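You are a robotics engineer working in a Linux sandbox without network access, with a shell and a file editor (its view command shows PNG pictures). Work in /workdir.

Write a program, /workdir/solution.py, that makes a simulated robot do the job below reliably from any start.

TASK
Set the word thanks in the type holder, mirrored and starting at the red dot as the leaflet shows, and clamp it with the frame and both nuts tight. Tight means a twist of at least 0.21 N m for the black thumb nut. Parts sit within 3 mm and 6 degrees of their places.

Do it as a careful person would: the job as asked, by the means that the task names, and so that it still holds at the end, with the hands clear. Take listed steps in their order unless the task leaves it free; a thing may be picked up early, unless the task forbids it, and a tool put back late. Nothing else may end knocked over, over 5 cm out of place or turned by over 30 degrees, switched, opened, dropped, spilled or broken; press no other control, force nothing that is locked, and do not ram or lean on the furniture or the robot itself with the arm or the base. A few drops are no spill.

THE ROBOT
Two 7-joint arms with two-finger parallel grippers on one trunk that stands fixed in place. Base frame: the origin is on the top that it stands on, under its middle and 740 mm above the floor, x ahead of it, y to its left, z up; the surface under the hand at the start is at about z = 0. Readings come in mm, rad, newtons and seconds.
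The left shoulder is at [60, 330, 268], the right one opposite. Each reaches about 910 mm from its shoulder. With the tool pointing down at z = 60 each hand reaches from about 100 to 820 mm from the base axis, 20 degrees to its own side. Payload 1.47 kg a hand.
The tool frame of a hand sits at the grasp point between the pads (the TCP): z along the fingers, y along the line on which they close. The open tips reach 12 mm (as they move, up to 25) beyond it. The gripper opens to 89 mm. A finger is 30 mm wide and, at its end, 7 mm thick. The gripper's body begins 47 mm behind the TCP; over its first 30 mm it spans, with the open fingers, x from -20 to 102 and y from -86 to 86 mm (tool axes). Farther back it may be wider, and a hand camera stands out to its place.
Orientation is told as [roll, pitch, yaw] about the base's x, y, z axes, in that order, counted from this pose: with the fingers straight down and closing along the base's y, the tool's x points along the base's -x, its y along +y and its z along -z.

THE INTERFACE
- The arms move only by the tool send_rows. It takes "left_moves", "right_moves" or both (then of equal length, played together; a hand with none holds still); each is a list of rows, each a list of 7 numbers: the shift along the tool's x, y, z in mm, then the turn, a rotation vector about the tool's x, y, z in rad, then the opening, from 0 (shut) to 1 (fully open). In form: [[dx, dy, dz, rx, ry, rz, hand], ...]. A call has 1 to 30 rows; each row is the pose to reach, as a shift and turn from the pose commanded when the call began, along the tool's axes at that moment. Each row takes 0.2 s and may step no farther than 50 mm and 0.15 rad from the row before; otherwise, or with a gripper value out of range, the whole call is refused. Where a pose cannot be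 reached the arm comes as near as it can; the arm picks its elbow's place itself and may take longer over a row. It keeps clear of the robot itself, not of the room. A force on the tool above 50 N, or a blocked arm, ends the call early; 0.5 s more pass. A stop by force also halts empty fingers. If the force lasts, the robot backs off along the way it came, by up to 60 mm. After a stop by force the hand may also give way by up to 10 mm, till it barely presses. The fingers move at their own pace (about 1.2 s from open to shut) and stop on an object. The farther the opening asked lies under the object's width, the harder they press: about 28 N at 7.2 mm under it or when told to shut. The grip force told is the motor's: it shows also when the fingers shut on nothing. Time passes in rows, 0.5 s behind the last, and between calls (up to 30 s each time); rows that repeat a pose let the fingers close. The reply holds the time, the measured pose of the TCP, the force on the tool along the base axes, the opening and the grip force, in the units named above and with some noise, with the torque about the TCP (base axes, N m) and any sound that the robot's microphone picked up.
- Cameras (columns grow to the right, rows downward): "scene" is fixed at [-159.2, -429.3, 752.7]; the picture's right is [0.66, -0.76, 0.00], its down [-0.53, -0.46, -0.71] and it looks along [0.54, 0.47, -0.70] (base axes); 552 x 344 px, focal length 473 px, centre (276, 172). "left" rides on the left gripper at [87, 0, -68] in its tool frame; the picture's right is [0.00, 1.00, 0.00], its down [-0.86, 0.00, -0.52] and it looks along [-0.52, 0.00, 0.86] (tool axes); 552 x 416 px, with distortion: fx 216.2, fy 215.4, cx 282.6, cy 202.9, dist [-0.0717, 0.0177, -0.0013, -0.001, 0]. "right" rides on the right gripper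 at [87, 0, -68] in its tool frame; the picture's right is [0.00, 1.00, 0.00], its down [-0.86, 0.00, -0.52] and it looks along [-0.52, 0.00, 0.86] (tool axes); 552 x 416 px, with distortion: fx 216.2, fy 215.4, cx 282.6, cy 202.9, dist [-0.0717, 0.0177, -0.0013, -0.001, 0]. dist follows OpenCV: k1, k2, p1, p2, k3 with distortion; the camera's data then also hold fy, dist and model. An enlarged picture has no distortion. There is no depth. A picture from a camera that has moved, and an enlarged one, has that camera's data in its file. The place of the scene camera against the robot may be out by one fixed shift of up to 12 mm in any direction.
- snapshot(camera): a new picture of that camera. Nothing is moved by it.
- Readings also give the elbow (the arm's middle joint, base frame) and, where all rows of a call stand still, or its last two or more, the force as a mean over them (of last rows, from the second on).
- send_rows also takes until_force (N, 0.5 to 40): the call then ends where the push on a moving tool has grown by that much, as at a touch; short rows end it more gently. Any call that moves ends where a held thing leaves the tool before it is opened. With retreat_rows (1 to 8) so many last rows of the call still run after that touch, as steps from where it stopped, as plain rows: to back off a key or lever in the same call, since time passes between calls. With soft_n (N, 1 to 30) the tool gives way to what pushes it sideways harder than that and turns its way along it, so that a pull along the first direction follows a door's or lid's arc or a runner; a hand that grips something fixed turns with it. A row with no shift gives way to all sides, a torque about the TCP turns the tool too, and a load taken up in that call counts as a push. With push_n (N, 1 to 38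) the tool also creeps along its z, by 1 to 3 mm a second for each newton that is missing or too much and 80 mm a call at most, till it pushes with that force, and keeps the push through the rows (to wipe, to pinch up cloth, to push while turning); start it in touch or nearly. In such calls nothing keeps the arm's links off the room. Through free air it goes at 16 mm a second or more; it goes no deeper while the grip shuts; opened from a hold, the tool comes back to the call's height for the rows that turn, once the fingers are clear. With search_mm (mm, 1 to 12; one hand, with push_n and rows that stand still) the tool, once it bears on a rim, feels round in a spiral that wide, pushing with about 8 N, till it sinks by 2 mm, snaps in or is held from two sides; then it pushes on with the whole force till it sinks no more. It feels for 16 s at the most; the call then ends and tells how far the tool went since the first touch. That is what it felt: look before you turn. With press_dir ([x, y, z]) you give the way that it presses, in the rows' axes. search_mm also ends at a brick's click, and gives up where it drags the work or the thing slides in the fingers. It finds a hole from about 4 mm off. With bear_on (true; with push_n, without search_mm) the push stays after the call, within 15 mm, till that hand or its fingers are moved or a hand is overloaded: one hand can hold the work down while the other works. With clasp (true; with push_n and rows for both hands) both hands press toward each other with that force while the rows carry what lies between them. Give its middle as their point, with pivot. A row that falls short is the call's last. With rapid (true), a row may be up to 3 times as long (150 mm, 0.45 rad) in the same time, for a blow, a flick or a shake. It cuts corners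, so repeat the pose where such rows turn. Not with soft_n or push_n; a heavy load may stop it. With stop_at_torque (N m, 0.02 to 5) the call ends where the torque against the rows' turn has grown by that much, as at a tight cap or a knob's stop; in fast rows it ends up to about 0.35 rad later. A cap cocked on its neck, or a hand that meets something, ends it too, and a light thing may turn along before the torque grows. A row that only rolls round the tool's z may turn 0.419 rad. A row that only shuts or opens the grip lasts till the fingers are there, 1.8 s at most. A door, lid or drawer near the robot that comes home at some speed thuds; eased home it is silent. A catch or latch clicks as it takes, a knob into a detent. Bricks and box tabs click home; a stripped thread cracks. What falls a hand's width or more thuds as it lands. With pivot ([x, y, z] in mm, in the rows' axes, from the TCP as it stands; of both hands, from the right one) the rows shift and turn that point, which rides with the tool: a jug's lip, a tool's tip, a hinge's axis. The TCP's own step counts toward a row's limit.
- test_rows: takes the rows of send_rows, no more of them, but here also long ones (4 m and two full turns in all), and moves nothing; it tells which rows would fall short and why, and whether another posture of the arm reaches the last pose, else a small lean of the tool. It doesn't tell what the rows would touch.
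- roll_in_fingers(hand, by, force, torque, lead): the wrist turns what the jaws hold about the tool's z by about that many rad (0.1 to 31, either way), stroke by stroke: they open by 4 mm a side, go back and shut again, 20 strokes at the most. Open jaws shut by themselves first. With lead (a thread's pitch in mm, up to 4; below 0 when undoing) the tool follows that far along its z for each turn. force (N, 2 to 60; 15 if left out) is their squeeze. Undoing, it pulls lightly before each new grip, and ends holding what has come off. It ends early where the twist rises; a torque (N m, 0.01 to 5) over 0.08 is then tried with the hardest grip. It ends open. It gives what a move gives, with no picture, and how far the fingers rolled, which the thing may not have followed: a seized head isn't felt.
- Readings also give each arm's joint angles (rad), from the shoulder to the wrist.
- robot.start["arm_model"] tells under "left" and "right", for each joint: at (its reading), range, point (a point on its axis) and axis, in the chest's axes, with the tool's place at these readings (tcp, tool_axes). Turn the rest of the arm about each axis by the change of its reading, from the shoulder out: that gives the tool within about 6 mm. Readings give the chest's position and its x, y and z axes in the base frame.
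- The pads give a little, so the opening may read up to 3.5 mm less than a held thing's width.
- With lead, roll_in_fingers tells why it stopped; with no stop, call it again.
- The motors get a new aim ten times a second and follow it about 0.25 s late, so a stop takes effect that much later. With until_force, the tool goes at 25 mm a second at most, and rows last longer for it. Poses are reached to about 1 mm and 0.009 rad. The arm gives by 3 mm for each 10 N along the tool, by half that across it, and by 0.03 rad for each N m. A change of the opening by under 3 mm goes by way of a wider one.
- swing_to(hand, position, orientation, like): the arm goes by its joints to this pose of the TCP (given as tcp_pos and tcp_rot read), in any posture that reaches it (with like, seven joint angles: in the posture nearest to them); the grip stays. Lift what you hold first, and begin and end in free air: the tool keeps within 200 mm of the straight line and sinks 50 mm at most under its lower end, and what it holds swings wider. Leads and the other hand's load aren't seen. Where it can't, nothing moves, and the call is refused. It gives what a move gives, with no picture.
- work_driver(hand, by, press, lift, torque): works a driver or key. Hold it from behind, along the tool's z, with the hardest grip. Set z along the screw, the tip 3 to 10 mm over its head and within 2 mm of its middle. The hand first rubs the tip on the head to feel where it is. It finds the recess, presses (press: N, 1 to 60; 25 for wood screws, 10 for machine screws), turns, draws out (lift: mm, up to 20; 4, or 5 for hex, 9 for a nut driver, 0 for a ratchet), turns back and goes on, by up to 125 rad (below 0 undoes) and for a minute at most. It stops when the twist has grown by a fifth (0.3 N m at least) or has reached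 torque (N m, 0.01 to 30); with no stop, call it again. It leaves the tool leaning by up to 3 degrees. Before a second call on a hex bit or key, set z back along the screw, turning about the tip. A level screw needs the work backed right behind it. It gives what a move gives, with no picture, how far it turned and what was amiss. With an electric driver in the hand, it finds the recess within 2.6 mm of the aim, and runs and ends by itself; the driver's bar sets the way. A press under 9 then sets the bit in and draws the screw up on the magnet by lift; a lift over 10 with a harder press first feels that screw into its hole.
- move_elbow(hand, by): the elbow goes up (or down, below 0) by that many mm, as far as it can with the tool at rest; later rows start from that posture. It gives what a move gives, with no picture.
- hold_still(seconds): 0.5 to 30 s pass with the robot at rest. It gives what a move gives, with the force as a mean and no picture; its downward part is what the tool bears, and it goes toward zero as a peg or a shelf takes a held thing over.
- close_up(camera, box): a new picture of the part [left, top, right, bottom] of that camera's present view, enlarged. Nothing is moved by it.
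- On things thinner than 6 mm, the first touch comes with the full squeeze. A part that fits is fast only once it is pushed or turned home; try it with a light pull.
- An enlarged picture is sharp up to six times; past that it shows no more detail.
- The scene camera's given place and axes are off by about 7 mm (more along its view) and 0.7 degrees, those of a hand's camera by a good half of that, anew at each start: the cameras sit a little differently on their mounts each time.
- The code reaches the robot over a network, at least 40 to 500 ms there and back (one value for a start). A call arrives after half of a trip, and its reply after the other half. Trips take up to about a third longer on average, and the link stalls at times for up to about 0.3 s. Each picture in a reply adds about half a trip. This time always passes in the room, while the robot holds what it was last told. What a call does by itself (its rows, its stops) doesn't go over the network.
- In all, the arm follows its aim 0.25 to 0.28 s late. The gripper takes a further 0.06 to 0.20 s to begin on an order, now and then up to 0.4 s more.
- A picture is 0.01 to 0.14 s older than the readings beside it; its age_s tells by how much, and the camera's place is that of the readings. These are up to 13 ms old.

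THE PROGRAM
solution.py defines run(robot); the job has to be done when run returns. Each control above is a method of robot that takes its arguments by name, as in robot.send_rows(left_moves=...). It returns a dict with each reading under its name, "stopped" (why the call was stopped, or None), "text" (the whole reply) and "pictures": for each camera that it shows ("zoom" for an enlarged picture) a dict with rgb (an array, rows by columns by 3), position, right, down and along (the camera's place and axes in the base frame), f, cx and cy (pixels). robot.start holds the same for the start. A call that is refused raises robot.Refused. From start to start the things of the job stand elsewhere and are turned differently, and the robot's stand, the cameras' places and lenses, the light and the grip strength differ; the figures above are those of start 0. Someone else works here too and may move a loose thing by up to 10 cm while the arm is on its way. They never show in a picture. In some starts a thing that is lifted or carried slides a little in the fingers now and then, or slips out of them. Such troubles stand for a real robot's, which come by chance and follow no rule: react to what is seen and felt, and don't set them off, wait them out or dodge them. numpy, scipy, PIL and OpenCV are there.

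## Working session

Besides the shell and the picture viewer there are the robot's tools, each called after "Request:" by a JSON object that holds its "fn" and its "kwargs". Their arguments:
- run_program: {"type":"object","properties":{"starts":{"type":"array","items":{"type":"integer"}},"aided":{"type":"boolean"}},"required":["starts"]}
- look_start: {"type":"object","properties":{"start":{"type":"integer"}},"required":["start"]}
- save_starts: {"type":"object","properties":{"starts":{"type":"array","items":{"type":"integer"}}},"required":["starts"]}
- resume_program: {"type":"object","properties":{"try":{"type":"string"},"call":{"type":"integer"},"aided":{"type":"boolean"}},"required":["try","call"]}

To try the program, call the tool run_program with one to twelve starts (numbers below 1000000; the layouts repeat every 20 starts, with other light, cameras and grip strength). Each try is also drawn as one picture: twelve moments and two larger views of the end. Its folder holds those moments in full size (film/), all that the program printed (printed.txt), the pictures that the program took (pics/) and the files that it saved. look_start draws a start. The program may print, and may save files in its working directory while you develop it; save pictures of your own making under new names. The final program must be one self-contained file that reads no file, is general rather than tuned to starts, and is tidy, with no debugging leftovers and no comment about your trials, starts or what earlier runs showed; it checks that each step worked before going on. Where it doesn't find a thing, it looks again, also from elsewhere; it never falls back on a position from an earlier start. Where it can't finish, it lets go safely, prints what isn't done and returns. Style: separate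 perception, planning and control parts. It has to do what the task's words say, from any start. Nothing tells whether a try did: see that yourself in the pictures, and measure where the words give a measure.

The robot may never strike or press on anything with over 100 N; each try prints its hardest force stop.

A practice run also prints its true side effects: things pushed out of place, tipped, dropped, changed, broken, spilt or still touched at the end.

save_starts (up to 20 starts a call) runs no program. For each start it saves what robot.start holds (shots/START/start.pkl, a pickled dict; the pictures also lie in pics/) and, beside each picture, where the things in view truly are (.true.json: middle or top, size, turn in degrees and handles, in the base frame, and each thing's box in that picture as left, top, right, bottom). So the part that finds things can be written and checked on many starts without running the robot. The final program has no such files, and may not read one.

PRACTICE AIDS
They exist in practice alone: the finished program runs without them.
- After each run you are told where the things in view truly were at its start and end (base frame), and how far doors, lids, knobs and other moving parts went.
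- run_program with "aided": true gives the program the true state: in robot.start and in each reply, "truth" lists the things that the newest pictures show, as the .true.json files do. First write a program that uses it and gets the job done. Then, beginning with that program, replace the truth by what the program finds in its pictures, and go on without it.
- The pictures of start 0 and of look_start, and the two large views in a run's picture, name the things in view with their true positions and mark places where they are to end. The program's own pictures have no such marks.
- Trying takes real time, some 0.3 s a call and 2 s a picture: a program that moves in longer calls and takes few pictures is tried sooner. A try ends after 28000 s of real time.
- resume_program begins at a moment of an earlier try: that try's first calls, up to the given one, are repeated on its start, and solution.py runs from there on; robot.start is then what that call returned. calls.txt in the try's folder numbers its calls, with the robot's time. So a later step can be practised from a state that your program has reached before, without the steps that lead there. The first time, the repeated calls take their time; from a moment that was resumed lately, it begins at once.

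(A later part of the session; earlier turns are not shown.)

```bash
cd /workdir; cat src/e_plan.py
```

```text
# ======================================================================================
# Planning: grips and moves
# ======================================================================================

FINGER_PLAY = 10.0  # how much wider than a part the fingers open
STAND_OFF = 70.0  # from how far behind a grip the part is looked at
STEEPEST_TOOL = 66.0
LEANS = [turn("y", lean) for lean in (0, -12, 12, -24, 24)]  # of the tool, for seats in a tight place
CARRY_HEIGHT = 22.0  # low, but so that the finger tips clear a part that has fallen from them
DRAG_LENGTH = 40.0
TRAVEL_HEIGHTS = (110, 0, 150, 200, 270)  # the usual one first
SIDESTEPS = at_height(np.r_[ring(80, 6)[:, ::-1], ring(180, 6)], 15)
DETOURS = [(-55, 400, 160), (-40, 290, 200), (-25, 240, 220), (0, 240, 200), (25, 240, 200)]  # bearing, radius, height


@dataclass(eq=False)
class Grip:
    """The tool's pose in a part's frame and the width that the fingers close on."""

    tool: np.ndarray
    width: float
    weakness: float = 0.0

    def twins(self, shape):
        """The same grip from each side from which a shape looks the same."""
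        return [Grip(yaw @ self.tool, self.width, self.weakness) for yaw in yaws(360 / shape.symmetry)]


@dataclass(eq=False)
class Move:
    """A hand takes a part to its seat or, with a goal, sets it down elsewhere."""

    cost: float
    hand: "Hand"
    grip: Grip
    goal: np.ndarray = None

    def __lt__(self, other):
        return self.cost < other.cost


NO_MOVE = Move(np.inf, None, None)
EASY, HARD = 1.8, 3.5  # costs from which one more move, or several, are worth a thought


def effort(first, last):
    """About how many seconds a swing between two postures takes."""
    return 0.8 + abs(last - first).max()


def round_shoulder(hand, bearing, radius, height, yaw):
    """An upright tool pose, given from the hand's shoulder; the bearing counts outward."""
    return (shift(*hand.arm.shoulder[:2]) @ turn("z", hand.sign * bearing) @ shift(radius, 0, height)
            @ turn("z", hand.sign * yaw) @ DOWN)


def first_postures(hand):
    """The way to the table while the room is still unknown: close round the shoulder, without turning the wrist."""
    x, y, _ = hand.aim[:3, 3] - hand.arm.shoulder
    outward = hand.sign * np.degrees(np.arctan2(y, x))
    drawn_in = [(outward, 230), (-15, 230)] if outward > -15 else []
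    return [np.r_[hand.arm.solve(round_shoulder(hand, bearing, radius, 300, 0))[:6], hand.joints[6]]
            for bearing, radius in (*drawn_in, (-36, 272))]


def setting_grips(shape):
    """Grips from above with which a part can be seated."""
    if shape is NUT:
        width, tips, turns = NUT_FLATS, (4.5, 6.5, 8.5), LEANS
    elif shape is FRAME:
        width, tips, turns = FRAME_WIDTH, (-2.5, 1.2), LEANS[:1]
    else:
        width, tips, turns = TYPE_DEPTH, (16, 20), [lean @ yaw for lean in LEANS[:3] for yaw in yaws(180)]
    for axes, (rank, tip) in itertools.product(turns, enumerate(tips)):
        tool = shift(z=tip + tip_reach(width)) @ axes @ DOWN
        if shape in TYPES.values():  # the fingers stay clear of the foot and of the letter before
            x, _, z = moved(tool, gripper_shape(width).cloud).T
            tool = shift(shape.corners[:, 0].max() - 3 - x[z < LETTER_HEIGHT].max(), 0, tip - z.min()) @ tool
        yield Grip(tool, width, 0.3 * rank + tilt(axes) / 40)


def standing_attitude(part):
    """Upright. A fallen nut is too small for the fingers to turn it all the way, so it is left to sink upright."""
    if part.shape is not NUT or tilt(part.pose) < UPRIGHT:
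        return np.eye(4)
    return rigid(spin(unit(np.cross(part.pose[:3, 2], UP)) * np.radians(tilt(part.pose) - 25)) @ part.pose[:3, :3])


def side_attitudes(shape):
    """The attitudes halfway to upright: a small part comes to lie on a side, the frame leans so that it sinks flat."""
    if shape is FRAME:
        return [turn("x", -40), turn("x", 40)]
    if shape is NUT:
        return [turn("y", 100) @ yaw for yaw in yaws(60)]
    return [turn("y", 90) @ yaw for yaw in yaws(180)]


def grip_faces(shape):
    """Pairs of opposite faces: their middle with y across them, their distance and half sizes."""
    if shape is NUT:
        return [(shift(z=8.5) @ yaw, NUT_FLATS, (3, 5)) for yaw in yaws(30, 180)]
    if shape is FRAME:
        return ([(shift(x, y, FRAME_HEIGHT / 2), FRAME_WIDTH - 2 * abs(y), (12, 2))
                 for x, y in grid((0, -30, 30), (0, -17, 17))]
                + [(shift(x, y, FRAME_HEIGHT / 2) @ turn("x", 90), FRAME_HEIGHT, (12, 10))
                   for x, y in grid((-81, 81), (-12, 12))])
    half, body = shape.corners[:, 0].max(), shift(z=(FOOT_HEIGHT + TYPE_HEIGHT) / 2)
    return [(body, TYPE_DEPTH, (half, 11)), (shift(z=FOOT_HEIGHT / 2), FOOT_DEPTH, (half, 6)),
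            (shift(z=TYPE_HEIGHT / 2) @ turn("z", 90), 2 * half, (TYPE_DEPTH / 2, 16)),
            (shift(z=LETTER_HEIGHT / 2) @ turn("x", 90), LETTER_HEIGHT, (half - 2, 8))]


def turning_grips(part, attitude, obstacles):
    """Grips with which a part can be taken as it lies and set down in another attitude."""
    ground = Part(part.shape, attitude).lowest + (1 if part.shape is FRAME else 2.5)
    for middle, width, (half_x, half_z) in grip_faces(part.shape):
        face = moved(middle, grid(np.linspace(-half_x, half_x, 9), [0], np.linspace(-half_z, half_z, 9)))
        fingers = Shape("fingers", gripper_shape(width + 7).solids[:4])
        for roll in np.arange(0, 360, 7.5):
            tool = middle @ turn("y", roll)
            if max(tilt(pose @ tool @ DOWN) for pose in (part.pose, attitude)) > STEEPEST_TOOL:
                continue
            options = []
            for aside, depth in grid(np.arange(-16, 17, 4), np.arange(-6, 13)):
                pose = tool @ shift(aside, 0, depth - tip_reach(width))
                x, _, z = moved(inverse(pose), face).T
                options.append((np.mean((abs(x) < 14) & (z < tip_reach(width) - 1)) - abs(aside) / 400, pose))
            for cover, pose in sorted(options, key=lambda option: -option[0]):
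                points = moved(pose, fingers.cloud)
                if (cover > 0.18 and moved(attitude, points)[:, 2].min() > ground
                        and moved(part.pose, points)[:, 2].min() > 2
                        and Part(fingers, pose).distance(part.shape.cloud).min() > 3
                        and clearance(Part(fingers, part.pose @ pose), obstacles) > 2):
                    yield from (Grip(pose @ yaw, width, 1 - cover) for yaw in yaws(180))
                    break


def dragging_grips(part):
    """Grips of no width: the shut fingers stand in the frame's window or, where it leans, on the window's sill.
    On a small part they rest with an edge."""
    if part.shape is FRAME:
        for x, lean, yaw in itertools.product((-35, 0, 35), (-20, 0, 20), yaws(180)):
            yield Grip(shift(x) @ turn("y", lean) @ yaw @ shift(z=tip_reach(0) + 2 + abs(lean) / 3) @ DOWN, 0)
        downhill = -np.sign(part.pose[2, 1])
        for x, roll, yaw in itertools.product((-35, 0, 35), range(15, round(tilt(part.pose)), 10), yaws(180)):
            sill = shift(x, downhill * WINDOW_WIDTH / 2, FRAME_HEIGHT) @ turn("x", downhill * roll)
            yield Grip(sill @ shift(0, downhill * 2, tip_reach(0)) @ yaw @ DOWN, 0)
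        return
    points = part.cloud[length((part.cloud - part.middle)[:, :2]) < part.shape.radius / 8 + 6]
    top = points[points[:, 2] > points[:, 2].max() - 1.5].mean(0)
    tips = at_height(rectangle(FINGER_HALF - 2, 6), tip_reach(0))
    for bearing, yaw in itertools.product(yaws(30), yaws(90)):
        axes = bearing @ turn("y", 45) @ yaw @ DOWN
        corners = moved(axes, tips)
        contact = corners[corners[:, 2] < corners[:, 2].min() + 0.1].mean(0)
        yield Grip(inverse(part.pose) @ shift(*top - contact) @ axes, 0)


class Roadmap:
    """Finds ways that keep an arm and its load clear of everything. A stop is (tool pose, joints)."""

    def __init__(self, hand, obstacles, other_arm, things):
        self.hand, self.arm, self.obstacles, self.other_arm = hand, hand.arm, obstacles, other_arm
        self.barred = []  # poses that the robot has refused
        self.footprints = hand.load and KDTree(np.vstack([part.cloud[:, :2] for part in things]))

    def room(self, joints):
        """The distances from the obstacles and from the robot itself."""
        tool = self.arm.forward(joints)[0]
        least = min(clearance(body.carried(tool), self.obstacles) for body in self.hand.bodies)
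        return np.minimum(self.arm.rooms(joints, self.obstacles, self.other_arm), (least, np.inf))

    def free(self, first, last):
        start, end = self.room(first), self.room(last)
        least = np.minimum(start - 2, 0.6 * np.minimum(start, end).clip(0, (20, 10)))
        postures = np.linspace(first, last, int(10 * effort(first, last)))[1:-1]
        return all(end > least) and all(all(self.room(joints) > least) for joints in postures)

    def hazard(self, first, last):
        """The cost of the length of a leg, and more of that on which the load hangs over other things."""
        if not self.hand.load:
            return 0.0
        track = np.array([self.arm.forward(joints)[0][:2, 3] for joints in np.linspace(first, last, 12)])
        exposed = ramp(self.footprints.query((track[1:] + track[:-1]) / 2)[0], 35, 15)
        return length(np.diff(track, axis=0)) @ (1 + 12 * exposed) / 400

    def stops(self, poses):
        pairs = [(pose, self.arm.solve(pose)) for pose in poses
                 if not any(near(pose, bar, 1, 1) for bar in self.barred)]
        return [(pose, joints) for pose, joints in pairs if joints is not None and self.arm.strain(joints) < np.inf]

    def above(self, pose, joints):
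        """The stops straight above one that can be reached from it."""
        poses = [shift(z=rise) @ pose for rise in {max(0.0, z - pose[2, 3]) for z in TRAVEL_HEIGHTS}]
        pairs = [(pose, self.arm.solve(pose, joints)) for pose in poses]
        return [(pose, raised) for pose, raised in pairs if raised is not None and self.free(joints, raised)]

    def route(self, goal):
        """The quickest way: the hand rises to the first stop, swings to the others and sinks to the goal."""
        hand = self.hand
        detours = [round_shoulder(hand, *detour, yaw) for detour in DETOURS for yaw in (90, 180, 270)]
        detours += [shift(*step) @ pose for step in SIDESTEPS for pose in (hand.aim, goal)]
        ends = self.stops(pose for end in self.stops([goal]) for pose, _ in self.above(*end))
        targets = ends + [stop for stop in self.stops(detours) if min(self.room(stop[1])) > 5]
        stops = targets + self.above(hand.aim, hand.joints)
        climbs = [abs(pose[2, 3] - TRAVEL_HEIGHTS[0]) / 100 for pose, _ in stops]
        queue, reached = [(0.0, climbs[index], [index]) for index in range(len(targets), len(stops))], set()
        while queue and ends:
            _, spent, way = heapq.heappop(queue)
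            joints = stops[way[-1]][1]
            if way[-1] in reached or len(way) > 1 and not self.free(stops[way[-2]][1], joints):
                continue
            if way[-1] < len(ends):
                return [stops[index] for index in way]
            reached.add(way[-1])
            for index, (_, posture) in enumerate(targets):
                total = spent + effort(joints, posture) + self.hazard(joints, posture)
                rest = climbs[index] if index < len(ends) else effort(posture, ends[0][1])
                heapq.heappush(queue, (total + rest, total, way + [index]))
        raise NoWay(f"no free way for the {hand.side} hand")

    def lowest(self, tool, joints):
        """The height to which the tool can sink from a pose to carry its load low."""
        spare = self.hand.load.carried(tool).lowest - BOARD_TOP - CARRY_HEIGHT
        steps = int(np.ceil(spare / 12))
        for _ in range(steps):
            lower = shift(z=-spare / steps) @ tool
            joints = self.arm.solve(lower, joints)
            if joints is None or min(self.room(joints)) < 12:
                break
            tool = lower
        return tool[2, 3]

    def trail(self, goal, stride):
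        """Tool poses a stride apart along the route to a goal; a load keeps as low as it can."""
        stops = self.route(goal)
        postures = [stops[0][1]]
        for (start, first), (end, last) in zip(stops, stops[1:]):
            steps = max(apart(start, end)[0] / stride, abs(last - first).max() / 0.1)
            postures += list(np.linspace(first, last, int(1.2 * steps) + 2)[1:])
        poses = np.array([self.arm.forward(joints)[0] for joints in postures])
        if self.hand.load:
            order = np.arange(len(poses))
            slopes = stride * (abs(order[:, None] - order) - 1).clip(0)
            heights = ([self.lowest(*stop) for stop in zip(poses, postures)] - slopes).max(1)
            poses[:, 2, 3] = np.minimum(poses[:, 2, 3], heights)
        return [*poses, goal]


class Planner:
    """Chooses hands, grips, free places and routes."""

    def __init__(self, scene, hands):
        self.scene, self.hands = scene, hands
        self.failures = []  # (hand, tool pose) of grips that did not work

    def obstacles(self, but=None):
        return [part for part in (self.scene.board, *self.scene.fixtures, *self.scene.things(but)) if part]

    def other(self, hand):
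        return next(other for other in self.hands if other is not hand)

    @lru_cache(maxsize=None)
    def parking(self, hand):
        """The free pose that keeps a hand farthest out of the other one's way."""
        bodies = [Part(hand_shape(FULL_GAP), round_shoulder(hand, bearing, 245, 220, yaw))
                  for bearing in range(-10, 51, 5) for yaw in range(60, 301, 30)]
        return max(bodies, key=lambda body: (min(20, clearance(body, self.scene.fixtures)),
                                             (hand.sign * body.cloud[:, 1]).min())).pose

    @lru_cache(maxsize=None)
    def parked(self, hand):
        return hand.arm.balls(hand.arm.solve(self.parking(hand)))

    def cost(self, hand, tool, gaps, but=None):
        """How awkward a tool pose is; infinite where it cannot be reached or something is in the way."""
        bodies = [Part(hand_shape(round(gap)), tool) for gap in gaps]
        room = min(clearance(body, self.obstacles(but)) for body in bodies)
        joints = hand.arm.solve(tool) if room > 0.5 else None
        if joints is None:
            return np.inf
        rooms = np.minimum(hand.arm.rooms(joints, self.scene.fixtures, self.parked(self.other(hand))),
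                           (clearance(bodies[0], self.scene.fixtures), 30))
        crowding = 0.5 / room + (1 - min(rooms) / 30) ** 2 if min(rooms) > 0 else np.inf
        crossing = max(0.0, 100 - hand.sign * tool[1, 3]) / 800
        failures = sum(other is hand and near(tool, pose, 15, 20) for other, pose in self.failures)
        turning = abs(joints - hand.joints).max() / 30
        slant = tilt(tool @ DOWN) / 200 + 0.4 * ramp(tilt(tool @ NOMINAL_MOUNT @ DOWN), 50, 70)
        return hand.arm.strain(joints) + crowding + crossing + turning + failures + slant

    def grip_cost(self, hand, pose, grip, but=None):
        """The cost of holding a part at a pose with a grip, and of the way there."""
        tool, wide = pose @ grip.tool, grip.width + FINGER_PLAY
        cost = self.cost(hand, tool, (wide, grip.width), but)
        return cost if cost == np.inf else max(cost, self.cost(hand, tool @ shift(z=-STAND_OFF), (wide,), but))

    def seating(self, hand, grip, seat, but=None):
        """(cost, twin) for the easiest way to fill a seat with a part held by a grip."""
        return min(((self.grip_cost(hand, self.scene.holder.pose @ twin.pose, grip, but), twin)
                    for twin in seat.twins()), key=lambda pair: pair[0])

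    def picks(self, part, grips, count):
        """For each hand the easiest moves that take a part with one of the grips, sorted by cost."""
        moves = []
        for hand in self.hands:
            own = [Move(grip.weakness + self.grip_cost(hand, part.pose, grip, part), hand, grip) for grip in grips]
            moves += sorted(own)[:count]
        return sorted(move for move in moves if move.cost < np.inf)

    def seatings(self, seat, but):
        """The easiest moves that fill a seat, not counting the taking of the part."""
        moves = sorted(Move(grip.weakness + self.seating(hand, grip, seat, but)[0], hand, grip)
                       for hand in self.hands for grip in setting_grips(seat.shape))
        return [move for move in moves[:16] if move.cost < np.inf]

    def seating_move(self, part, seatings):
        best = NO_MOVE
        for move in seatings:
            if move.cost < best.cost and tilt(part.pose) < UPRIGHT:
                best = min(best, *(Move(move.cost + self.grip_cost(move.hand, part.pose, grip, part), move.hand, grip)
                                   for grip in move.grip.twins(part.shape)))
        return best

    def free_places(self, hand, shape, but=None):
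        """Some places on the board with room round them: handy for a hand, then for both."""
        places = moved(self.scene.board.pose, grid(np.arange(-110, 91, 20), np.arange(-260, 261, 20), [RAIL_TOP - 2]))
        room = np.min([part.distance(places) for part in (*self.scene.fixtures, *self.scene.things(but))], 0)
        merit = np.where(room < min(35, shape.radius + 10), -np.inf, room.clip(max=70))
        own, other = (abs(length((places - each.arm.shoulder)[:, :2]) - 380) / 6 for each in (hand, self.other(hand)))
        for stretch in (own, own, own, np.maximum(own, other), np.maximum(own, other)):
            if merit.max() > -np.inf:
                place = places[np.argmax(merit - stretch)]
                merit[length(places - place) < 70] = -np.inf
                yield place

    def set_downs(self, hand, shape, grip, attitude, but=None):
        """Poses at which a hand can set a part down in an attitude, the easy ones first."""
        goals = [rested(shape, yaw @ attitude, place, BOARD_TOP)
                 for place in self.free_places(hand, shape, but) for yaw in yaws(30)]
        goals = [(self.grip_cost(hand, goal.pose, grip, but), goal.pose) for goal in goals
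                 if clearance(goal, self.scene.fixtures + self.scene.things(but)) > 5]
        return [pose for cost, pose in sorted(goals, key=itemgetter(0)) if cost < np.inf]

    def turning_move(self, part, attitude, sequel=None):
        """Sets a part down in an attitude, if possible so that the move which the sequel plans is easy."""
        best, good_enough = NO_MOVE, EASY
        for move in self.picks(part, list(turning_grips(part, attitude, self.obstacles(part))), 3):
            for goal in self.set_downs(move.hand, part.shape, move.grip, attitude, part)[:12]:
                after = min(HARD, sequel(Part(part.shape, goal)).cost) if sequel else 0
                best = min(best, Move(max(move.cost, after) + 0.5, move.hand, move.grip, goal))
                good_enough += 0.06
                if best.cost < max(move.cost, good_enough) + 0.6:
                    return best
        return best

    def dragging_move(self, part):
        """Draws a part toward more room with the shut fingers."""
        walls = [self.scene.holder, *self.scene.fixtures]
        least = min(0.0, clearance(part, [self.scene.board, *walls]))
        steps = [step for step in ring(DRAG_LENGTH, 16)
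                 if all(clearance(part.carried(shift(*share * step, 2)), [self.scene.board, *walls]) > least
                        for share in (0.3, 0.6, 1))]
        steps.sort(key=lambda step: -min(wall.distance(part.middle + (*step, 0)) for wall in walls))
        moves = self.picks(part, list(dragging_grips(part)), 8)
        for step, move in itertools.product(steps, moves):
            goal = shift(*step) @ part.pose
            if self.grip_cost(move.hand, goal, move.grip, part) < np.inf:
                return Move(HARD + move.cost, move.hand, move.grip, goal)
        return NO_MOVE

    def next_move(self, part, seat):
        """Takes a part to its seat. Where that is not easy, stands it or else lays it in a free place."""
        def stand_up(thing, sequel=None):
            return self.turning_move(thing, standing_attitude(thing), sequel)

        seatings = self.seatings(seat, part)
        if not seatings:
            raise Setback(f"no hand can reach the seat of the {seat.shape.name}")
        to_seat = partial(self.seating_move, seatings=seatings)
        best = to_seat(part)
        if best.cost > EASY:
            best = min(best, stand_up(part, sequel=part.shape is seat.shape and to_seat))
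        as_it_lies = [rigid(part.pose[:3, :3])] if tilt(part.pose) > UPRIGHT and part.shape is not FRAME else []
        for attitude in side_attitudes(part.shape) + as_it_lies:
            if best.cost > HARD:
                best = min(best, self.turning_move(part, attitude, stand_up))
        if best.cost > HARD + 1:
            best = min(best, self.dragging_move(part))
        if best.cost == np.inf:
            raise Setback(f"no hand can reach the {part.shape.name} where it is")
        return best

    def strokes(self, nut):
        """(hand, tool pose, degrees): where and how far a hand can turn a seated nut in one stroke."""
        options = []
        for hand, lean in itertools.product(self.hands, LEANS):
            tools = [nut.pose @ shift(z=7 + tip_reach(NUT_FLATS)) @ DOWN @ yaw @ lean for yaw in yaws(15)]
            costs = [self.grip_cost(hand, tool, Grip(np.eye(4), NUT_FLATS + 4)) + tilt(lean) / 40 for tool in tools] * 2
            options += [(max(costs[first:first + steps + 1]) + 4 / steps, hand, tools[first], 15 * steps)
                        for first in range(0, 24, 2) for steps in range(2, 11, 2)]
        cost, *stroke = min(options, key=lambda option: option[0])
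        if cost == np.inf:
            raise Setback("no hand has room to turn the nut")
        return stroke

    def lift(self, hand):
        """The pose to which a hand lifts what it has taken: straight up, or back where that is roomier."""
        return max((shift(z=CARRY_HEIGHT) @ hand.aim, shift(z=5) @ hand.aim @ shift(z=-50)),
                   key=lambda tool: min(10, *(clearance(body.carried(tool), self.obstacles()) for body in hand.bodies)))

    def roadmap(self, hand):
        other = self.other(hand)
        return Roadmap(hand, self.obstacles(), other.arm.balls(other.joints), self.scene.things())
```

```bash
cd /workdir; cat src/g_job.py
```

```text
# ======================================================================================
# Control: the job
# ======================================================================================

SQUEEZE = 12.0  # how much narrower than a part the fingers are told to close
SNUG_TWIST = 0.12  # N m; tells that a nut has come down on the frame
TIGHT_TWISTS = (0.35, 0.3, 0.26, 0.24)  # N m; the lower ones are for fingers that slip before the first
CARRY_STRIDE = 14.0
MOST_SETBACKS = 14
LOOKOUTS = [(300, 170, 180, 10), (290, 160, 90, 0), (270, 170, 10, 10), (290, 200, 250, 10)]  # x, y, yaw, pitch


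def height_over(tool, hand):
    return (hand.pose - tool)[2, 3]


class Job:
    """Looks, moves and checks, step by step."""

    def __init__(self, robot):
        self.robot = robot
        self.hands = [Hand(robot, side) for side in ("left", "right")]
        self.scene = Scene([hand.arm.shoulder for hand in self.hands])
        self.planner = Planner(self.scene, self.hands)
        self.lookouts = itertools.cycle(LOOKOUTS)
        self.tight = []  # the seats whose nuts are tight

    # ---- getting about ----

    def travel(self, hand, goal):
        """Swings an empty, upright hand to a goal. Any other one keeps to a trail, by rows."""
        hand.right_elbow()
        roadmap = self.planner.roadmap(hand)
        if hand.load or max(tilt(pose @ DOWN) for pose in (hand.aim, goal)) > 20:
            stride = CARRY_STRIDE if hand.load else 30
            return hand.follow(roadmap.trail(goal, stride), 1.3 * stride)
        while True:
            (start, _), *stops = roadmap.route(goal)
            hand.move(start, stride=20)
            try:
                for pose, joints in stops:
                    hand.swing(pose, joints)
            except self.robot.Refused:
                roadmap.barred.append(pose)
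            else:
                return hand.move(goal, stride=15)

    def park(self, hand):
        place = self.planner.parking(hand)
        if not near(hand.aim, place, 10, 10):
            self.travel(hand, place)

    def innermost_first(self):
        return sorted(self.hands, key=lambda hand: hand.sign * hand.aim[1, 3])

    def make_room_for(self, hand):
        self.park(self.planner.other(hand))

    # ---- looking ----

    def prepare(self):
        """Brings the hands over the table and finds each camera's place on its hand."""
        for hand in self.innermost_first():
            hand.set_gap(TYPE_DEPTH)
            for joints in first_postures(hand):
                hand.swing(hand.arm.forward(joints)[0], joints)
        for hand in self.hands:
            self.travel(hand, shift(*hand.aim[:3, 3]) @ turn("z", hand.sign * 90) @ DOWN)
            views = []
            for gap in (TYPE_DEPTH, FULL_GAP):
                hand.set_gap(gap)
                views.append(hand.look(moved(hand.pose, finger_outline(gap).edges[:, :3]), 10))
            calibrate(views)

    def survey(self):
        """Looks over the whole table with both hands and notes where everything is."""
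        scene = self.scene
        x, y, yaw, pitch = next(self.lookouts)
        for hand in self.innermost_first():
            self.travel(hand, shift(x, hand.sign * y, 300) @ turn("z", hand.sign * yaw) @ turn("y", pitch) @ DOWN)
            hand.set_gap(FULL_GAP)
        views = [hand.overview() for hand in self.hands]
        if not scene.board:
            quality, board = find_board(views)
            if quality < LIKELY:
                raise Setback("the board was not found")
            scene.board = board
        scene.loose = []
        self.find_holder(views)
        self.check_next_seat()
        if FRAME_SEAT not in scene.seated:
            self.find_frame(views)
        for thorough, own_side in itertools.product((False, True), (True, False)):
            for hand, view in zip(self.hands, views):
                self.find_small_things(hand, view, own_side, thorough)

    def find_holder(self, overviews):
        """Finds the holder. Its ends are told apart by the red dot or, once known, by its last pose."""
        scene, known = self.scene, self.scene.holder
        if known:
            with suppress(Setback):
                return self.measure_holder(*self.hands)
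        first_yaw = heading(known.pose) @ turn("z", -90) if known else np.eye(4)
        for rough in spot_bars(overviews, known.shape if known else HOLDER, shift(z=BOARD_TOP) @ first_yaw)[:3]:
            views = [hand.look(rough.corners, 15) for hand in self.hands]
            quality, holder = max((settle_holder([view], rough, scene.board) for view in views), key=itemgetter(0))
            ends = turned_about(holder, (0, 180))
            redness = [max(dot_redness(view, end) for view in views) for end in ends]
            if quality > LIKELY and (known or abs(redness[0] - redness[1]) > 0.12):
                scene.holder = holder if known else ends[np.argmax(redness)]
                return None
        raise Setback("the holder with its red dot was not found")

    def check_next_seat(self):
        """Notes a part that has reached its seat in spite of a setback."""
        scene = self.scene
        for seat, hand in itertools.product(SEATS[len(scene.seated):][:1], self.hands):
            if part := self.look_in_seat(hand, seat):
                return scene.fill(seat, part if seat.shape is NUT else seat.carried(scene.holder.pose))
        return None

    def nearest_first(self, part):
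        return sorted(self.hands, key=lambda hand: length(hand.aim[:3, 3] - part.middle))

    def find_frame(self, overviews):
        level = (spot_bars(overviews, FRAME, shift(z=height))[0] for height in (RAIL_TOP, BOARD_TOP))
        blue = (bar for view in overviews for bar in spot_blue_bars(view, self.scene.fixtures))
        by_holder = (FRAME_SEAT.carried(self.scene.holder.pose @ shift(y=aside)) for aside in (-25, 25))
        for rough in itertools.chain(level, blue, by_holder):
            if any(self.inspect(hand, rough) for hand in self.nearest_first(rough)):
                return

    def find_small_things(self, hand, overview, own_side, thorough):
        """Takes a close look at each spot on one side of the table that no known thing explains.
        A thorough search, for a part that is still missing, takes in the holder and the frame too."""
        def known():
            small = [part for part in scene.loose if part.shape is not FRAME] + scene.contents()
            return scene.fixtures + (small if thorough else scene.things())

        scene = self.scene
        for place in spot_small_things(overview, known())[:16]:
            wanted = scene.unaccounted() and not (thorough and scene.count([*TYPES.values(), NUT]) >= len(SEATS) - 1)
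            if wanted and (hand.sign * place[1] > 0) == own_side and overview.shows(place[None], known(), 4)[0]:
                view = hand.look(place[None], 42)
                rounds = itertools.islice(small_guesses(place, view.eye, scene), 2 + thorough)
                quality, part = recognise(view, rounds, scene)
                if quality > LIKELY and all(other.distance(part.middle) > 2 for other in scene.things()):
                    scene.loose.append(part)

    def inspect(self, hand, part):
        """Looks at the place of a loose part; gives what is there now, or None."""
        scene = self.scene
        scene.forget(part)
        view = hand.look(part.corners, 18)
        if part.shape is FRAME:
            rounds = frame_guesses(part)
        else:
            own_rank = 0 if tilt(part.pose) < UPRIGHT else 1
            rounds = (groups + [[part]] if rank == own_rank else groups
                      for rank, groups in enumerate(small_guesses(part.middle, view.eye, scene)))
        quality, seen = recognise(view, rounds, scene)
        if quality < LIKELY:
            return None
        twins = [twin for twin in seen.twins() + turned_about(seen, (180,))
                 if score(twin, [view], scene.things()) > score(seen, [view], scene.things()) - 0.1]
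        return scene.replace(part, most_like(part.pose, twins))

    def sees(self, hand, part):
        """Whether a loose part is in its place."""
        views, others = [hand.look(part.corners, 10)], self.scene.things(part)
        return score(fit(part, views, others=others), views, others) > 0.8 * LIKELY

    def find(self, seat):
        """The loose part for a seat, or a fallen type that may turn out to be it. One in the seat's way comes first."""
        def may_fit(part):
            fallen_type = part.shape in TYPES.values() and tilt(part.pose) > UPRIGHT
            return part.shape is seat.shape or fallen_type and seat in LETTER_SEATS

        def rank(part):
            distance = length(part.middle - seat.carried(self.scene.holder.pose).middle)
            return distance > 50, part.shape is not seat.shape, tilt(part.pose)

        for _ in range(5):
            if parts := list(filter(may_fit, self.scene.loose)):
                return min(parts, key=rank)
            self.survey()
        raise Setback(f"the {seat.shape.name} was not found")

    def measure_holder(self, *hands):
        def measure(hand):
            view = hand.look(scene.holder.corners, 8)
            others = scene.loose + ([hand.load.carried(view.tool)] if hand.load else [])
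            return settle_holder([view], scene.holder, scene.board, others)

        scene = self.scene
        quality, holder = max(map(measure, hands), key=itemgetter(0))
        if quality < LIKELY:
            raise Setback("the holder is no longer where it was")
        scene.holder = holder

    def measure_load(self, hand):
        """Finds how the held part sits in the fingers now; tells whether that worked."""
        quality, load = seen_in_fingers(hand.look(hand.load.carried(hand.pose).corners, 8), hand.load)
        if quality > LIKELY:
            hand.load = load
        return quality > LIKELY

    def look_in_seat(self, hand, seat, rises=None):
        """The part that sits in a seat, or one of the rises above it; or None."""
        holder = self.scene.assembly(but=seat)
        if rises is None:
            rises = np.linspace(0, THREAD_LENGTH, 3) if seat.shape is NUT else (0,)
        places = [seat.carried(holder.pose @ shift(z=rise)) for rise in rises]
        view = hand.look(places[0].corners, 12)
        turns = range(-15, 15, 5) if seat.shape is NUT else (0,)
        found = [best_match([view], turned_about(place, turns), 3, [holder], SAME_LEVEL) for place in places]
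        miss, quality, part = min(((length(part.middle - place.middle), quality, part)
                                   for place, (quality, part) in zip(places, found)), key=itemgetter(0))
        if quality < LIKELY or miss > 2.8 or right_way_round(view, part) is not part:
            return None
        return places[0] if seat.shape is FRAME else part

    def confirm(self, hand, seat, rises=None):
        part = self.look_in_seat(hand, seat, rises)
        if not part:
            raise Setback(f"the {seat.shape.name} does not sit in its place")
        self.scene.fill(seat, part)

    # ---- taking and setting down ----

    def fetch(self, seat):
        """Gets the part for a seat into a hand, held so that it can be seated; gives the hand."""
        failures = self.planner.failures
        for _ in range(14):
            part = self.find(seat)
            move = self.planner.next_move(part, seat)
            self.make_room_for(move.hand)
            failures.append((move.hand, part.pose @ move.grip.tool))
            try:
                part = self.approach(part, move)
            except NoWay:
                continue
            if part and not move.grip.width:
                self.drag(part, move)
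                continue
            if part:
                self.pick(move.hand, part, move.grip)
                if move.goal is not None:
                    self.set_down(move.hand, move.goal)
            failures.pop()
            if move.hand.load:
                return move.hand
        raise Setback(f"the {seat.shape.name} could not be taken")

    def approach(self, part, move):
        """Brings the hand over a part and looks; gives the part if the move still suits it, or None."""
        hand, grip = move.hand, move.grip
        hand.set_gap(grip.width + FINGER_PLAY)
        self.travel(hand, part.pose @ grip.tool @ shift(z=-STAND_OFF))
        seen = self.inspect(hand, part)
        suits = (seen and abs(seen.shape.corners - part.shape.corners).max() < 1 and near(seen.pose, part.pose, 6, 10)
                 and (seen.shape is part.shape or move.goal is not None)
                 and self.planner.grip_cost(hand, seen.pose, grip, seen) < np.inf)
        return seen if suits else None

    def drag(self, part, move):
        """Draws a part out of a tight place with the tips of the shut fingers."""
        hand, tool = move.hand, part.pose @ move.grip.tool
        step = shift(*(move.goal - part.pose)[:2, 3])
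        hand.set_gap(0)
        hand.move(shift(z=8) @ tool, stride=10)
        hand.feel(shift(z=-5) @ tool, 3, stride=1)
        hand.press(paced([hand.aim, step @ hand.aim], 4), 5, UP)
        hand.move(hand.aim @ shift(z=-STAND_OFF), stride=15)
        self.inspect(hand, self.scene.replace(part, part.carried(step)))

    def reach_in(self, hand, goal, part=None):
        """Brings the open fingers round a part, after a last look whether it is still there."""
        if hand.feel(goal @ shift(z=-28), 8, stride=5):
            raise Setback("the hand met something on its way")
        hand.trim(goal @ shift(z=-28), 1.0)
        if part and not self.sees(hand, part):
            raise Setback(f"the {part.shape.name} is no longer where it was")
        if hand.feel(hand.aim @ shift(z=28), 8, stride=4):
            raise Setback("the fingers met something on their way")
        hand.trim(goal, 0.8)

    def pick(self, hand, part, grip):
        self.reach_in(hand, part.pose @ grip.tool, part)
        hand.set_gap(grip.width - SQUEEZE)
        if not -4.5 < hand.gap - grip.width < 2:
            hand.set_gap(hand.gap + FINGER_PLAY)
            raise Setback(f"the fingers missed the {part.shape.name}")
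        self.scene.forget(part)
        hand.load = Part(part.shape, inverse(grip.tool))
        hand.source = hand.load.carried(hand.pose).pose
        hand.move(self.planner.lift(hand), stride=10)

    def release(self, hand):
        """Opens the fingers and backs off; gives the part as it was left."""
        part, hand.load = hand.load.carried(hand.pose), None
        hand.set_gap(hand.gap + FINGER_PLAY + 2)
        hand.move(hand.aim @ shift(z=-STAND_OFF), stride=15)
        return part

    def set_down(self, hand, goal):
        tool = goal @ inverse(hand.load.pose)
        self.travel(hand, shift(z=CARRY_HEIGHT) @ tool)
        self.measure_load(hand)
        if self.planner.grip_cost(hand, goal, hand.grip) < HARD:
            hand.move(shift(z=CARRY_HEIGHT) @ goal @ hand.grip.tool, stride=8)
        self.inspect(hand, self.put_down(hand))

    def put_down(self, hand):
        """Lowers the load until it rests, and lets go; gives the part as it was left."""
        height = hand.load.carried(hand.aim).lowest
        if not hand.feel(shift(z=min(0.0, BOARD_TOP + 4 - height)) @ hand.aim, 6, stride=4):
            hand.feel(shift(z=-BOARD_TOP - 6) @ hand.aim, 4, stride=1)
        return self.release(hand)

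    def let_go(self, hand):
        """Draws a hand back and sets down whatever it still holds."""
        drawn_back = hand.aim @ shift(z=-45 * (hand.aim[2, 3] < 100))
        for _ in range(2):  # the late report of a slip may cut the first move short
            with suppress(Setback):
                hand.move(drawn_back, stride=8)
        if hand.load:
            for goal in [*self.planner.set_downs(hand, hand.load.shape, hand.grip, np.eye(4))[:3], hand.source]:
                with suppress(NoWay):
                    return self.set_down(hand, goal)
            self.put_down(hand)
        return None

    # ---- seating ----

    def raised(self, hand, rise):
        """A hand's commanded pose, shifted along the holder's studs."""
        return shift(*rise * self.scene.holder.pose[:3, 2]) @ hand.aim

    def hover(self, hand, seat, offset):
        """Holds the load at an offset from its seat and measures it and the holder there.
        Gives the tool pose for any offset from the seat, along the holder's axes."""
        def tool_for(x=0.0, y=0.0, z=0.0):
            return self.scene.holder.pose @ shift(x, y, z) @ twin.pose @ inverse(hand.load.pose)

        cost, twin = self.planner.seating(hand, hand.grip, seat.carried(shift(z=2)))
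        twin = most_like(twin.pose, seat.twins())
        if cost == np.inf:
            raise Setback(f"the {seat.shape.name} cannot be seated as it is held")
        self.travel(hand, tool_for(*offset))
        if not self.measure_load(hand):
            raise Setback(f"the {seat.shape.name} does not sit in the fingers as it should")
        self.measure_holder(hand)
        return tool_for

    def seat_letter(self, hand, seat):
        """Lowers the type into the pocket a little off the row, then slides it up to it."""
        packed, over_wall = (POCKET_LENGTH - ROW_LENGTH) / 2, WALL_TOP - PLATE_TOP + 3
        for _ in range(4):
            tool_for = self.hover(hand, seat, (-3.5, 0, LETTER_HEIGHT + 10))
            hand.move(tool_for(-3.5, 0, LETTER_HEIGHT + 4), stride=10)
            if not hand.feel(tool_for(-3.5, 0, over_wall), 6, stride=4):
                hand.feel(tool_for(-0.3, 0, over_wall), 6)
                hand.trim(tool_for(-0.3, 0, over_wall), 0.9)
                hand.feel(self.raised(hand, -over_wall - 1), 8, stride=1.5)
                hand.rest()
                if height_over(tool_for(), hand) < 2.2:
                    hand.feel(tool_for(packed + 0.8), 6, stride=0.7)
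                    hand.move(tool_for(packed - 0.2))
                    return self.release(hand)
            hand.move(self.raised(hand, 15), stride=10)
        raise Setback(f"the {seat.shape.name} does not go into the holder")

    def seat_frame(self, hand, seat):
        """Lowers the frame's window over the letters and its holes over the studs."""
        over_letters = PLATE_TOP + LETTER_HEIGHT - BOSS_TOP + 2
        for _ in range(6):
            tool_for = self.hover(hand, seat, (0, 0, over_letters + 8))
            hand.move(tool_for(z=over_letters), stride=4)
            hand.trim(tool_for(z=over_letters), 0.7, lever=STUD_X)
            hand.feel(self.raised(hand, -over_letters - 1), 7, stride=1.2)
            hand.rest()
            if height_over(tool_for(), hand) < 2.5:
                return self.release(hand)
            hand.move(tool_for(z=over_letters), stride=4)
        raise Setback("the frame does not go over the letters")

    def seat_nut(self, hand, seat):
        """Feels the nut onto its stud and slides it down to the thread."""
        for _ in range(4):
            tool_for = self.hover(hand, seat, (0, 0, NUT_HEIGHT + 18))
            hand.move(tool_for(z=NUT_HEIGHT + 2), stride=5)
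            hand.trim(tool_for(z=NUT_HEIGHT + 2), 0.8)
            hand.feel(self.raised(hand, THREAD_LENGTH - NUT_HEIGHT - 2.5), 6, stride=1)
            if height_over(tool_for(z=THREAD_LENGTH), hand) > 3:
                hand.press([hand.aim] * 10, 8, self.scene.holder.pose[:3, 2], search_mm=3)
            if height_over(tool_for(z=THREAD_LENGTH), hand) < 3:
                return self.release(hand)
            hand.move(self.raised(hand, 12), stride=5)
        raise Setback("the nut does not go onto its stud")

    def fill(self, seat):
        hand = self.fetch(seat)
        {FRAME: self.seat_frame, NUT: self.seat_nut}.get(seat.shape, self.seat_letter)(hand, seat)
        self.confirm(hand, seat)

    def tighten(self, seat):
        """Runs a nut down stroke by stroke with a light grip, then twists it tight with the hardest."""
        scene = self.scene
        nut = Part(NUT, rigid(scene.seated[seat].pose[:3, :3], seat.pose[:3, 3]))
        hand, start, degrees = self.planner.strokes(nut.carried(scene.holder.pose))
        self.make_room_for(hand)
        hand.set_gap(NUT_FLATS + FINGER_PLAY)
        self.travel(hand, start @ shift(z=-STAND_OFF))
        on_holder = inverse(scene.holder.pose) @ start
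        self.measure_holder(hand)
        start = scene.holder.pose @ on_holder
        self.reach_in(hand, start)

        def stroke(gap, degrees, torque, stride):
            hand.move(start)
            hand.set_gap(gap)
            if abs(hand.gap - NUT_FLATS) > 2.5:
                raise Setback("the fingers missed the nut")
            reached = hand.screw(scene.holder.pose[:3, 2], degrees, torque, stride)
            hand.set_gap(NUT_FLATS + FINGER_PLAY - 2)
            return reached

        strokes = iter(range(int(2 * THREAD_LENGTH / THREAD_PITCH * 360 / degrees)))
        tight = any(any(stroke(NUT_FLATS - 4.5, degrees, SNUG_TWIST, 8) for _ in strokes) and stroke(0, 30, torque, 1.2)
                    for torque in TIGHT_TWISTS)
        hand.move(hand.aim @ shift(z=-STAND_OFF), stride=15)
        if not tight:
            scene.doubt(seat)
            raise Setback("the nut has not come down tight")
        scene.fill(seat, nut.carried(scene.holder.pose))
        self.measure_holder(hand)
        self.confirm(hand, seat, rises=(0,))
        self.tight.append(seat)

    def work(self):
        for hand in self.hands:
            self.let_go(hand)
        if not self.scene.board:
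            self.prepare()
        self.survey()
        for seat in SEATS:
            if seat not in self.scene.seated:
                self.fill(seat)
            if seat in NUT_SEATS and seat not in self.tight:
                self.tighten(seat)

    def withdraw(self):
        """Empties the hands and takes them clear, as far as that can be done."""
        for hand in self.hands:
            with suppress(Setback, self.robot.Refused):
                self.let_go(hand)
            with suppress(Setback, self.robot.Refused):
                if hand.load:
                    self.put_down(hand)
                if self.scene.board:
                    self.park(hand)

    def undone(self):
        return ([f"the {seat.shape.name} is not in its place" for seat in SEATS if seat not in self.scene.seated]
                + ["a nut is not tight" for seat in NUT_SEATS if seat not in self.tight])


def run(robot):
    job = Job(robot)
    setbacks = Counter()  # for each stage of the job
    while job.undone() and setbacks[len(job.undone())] < MOST_SETBACKS:
        try:
            job.work()
        except (Setback, robot.Refused) as setback:
            print(f"Setback: {setback}.")
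            setbacks[len(job.undone())] += 1
    job.withdraw()
    print("Not done: " + "; ".join(job.undone()) + "." if job.undone() else "The word is set and clamped.")
```

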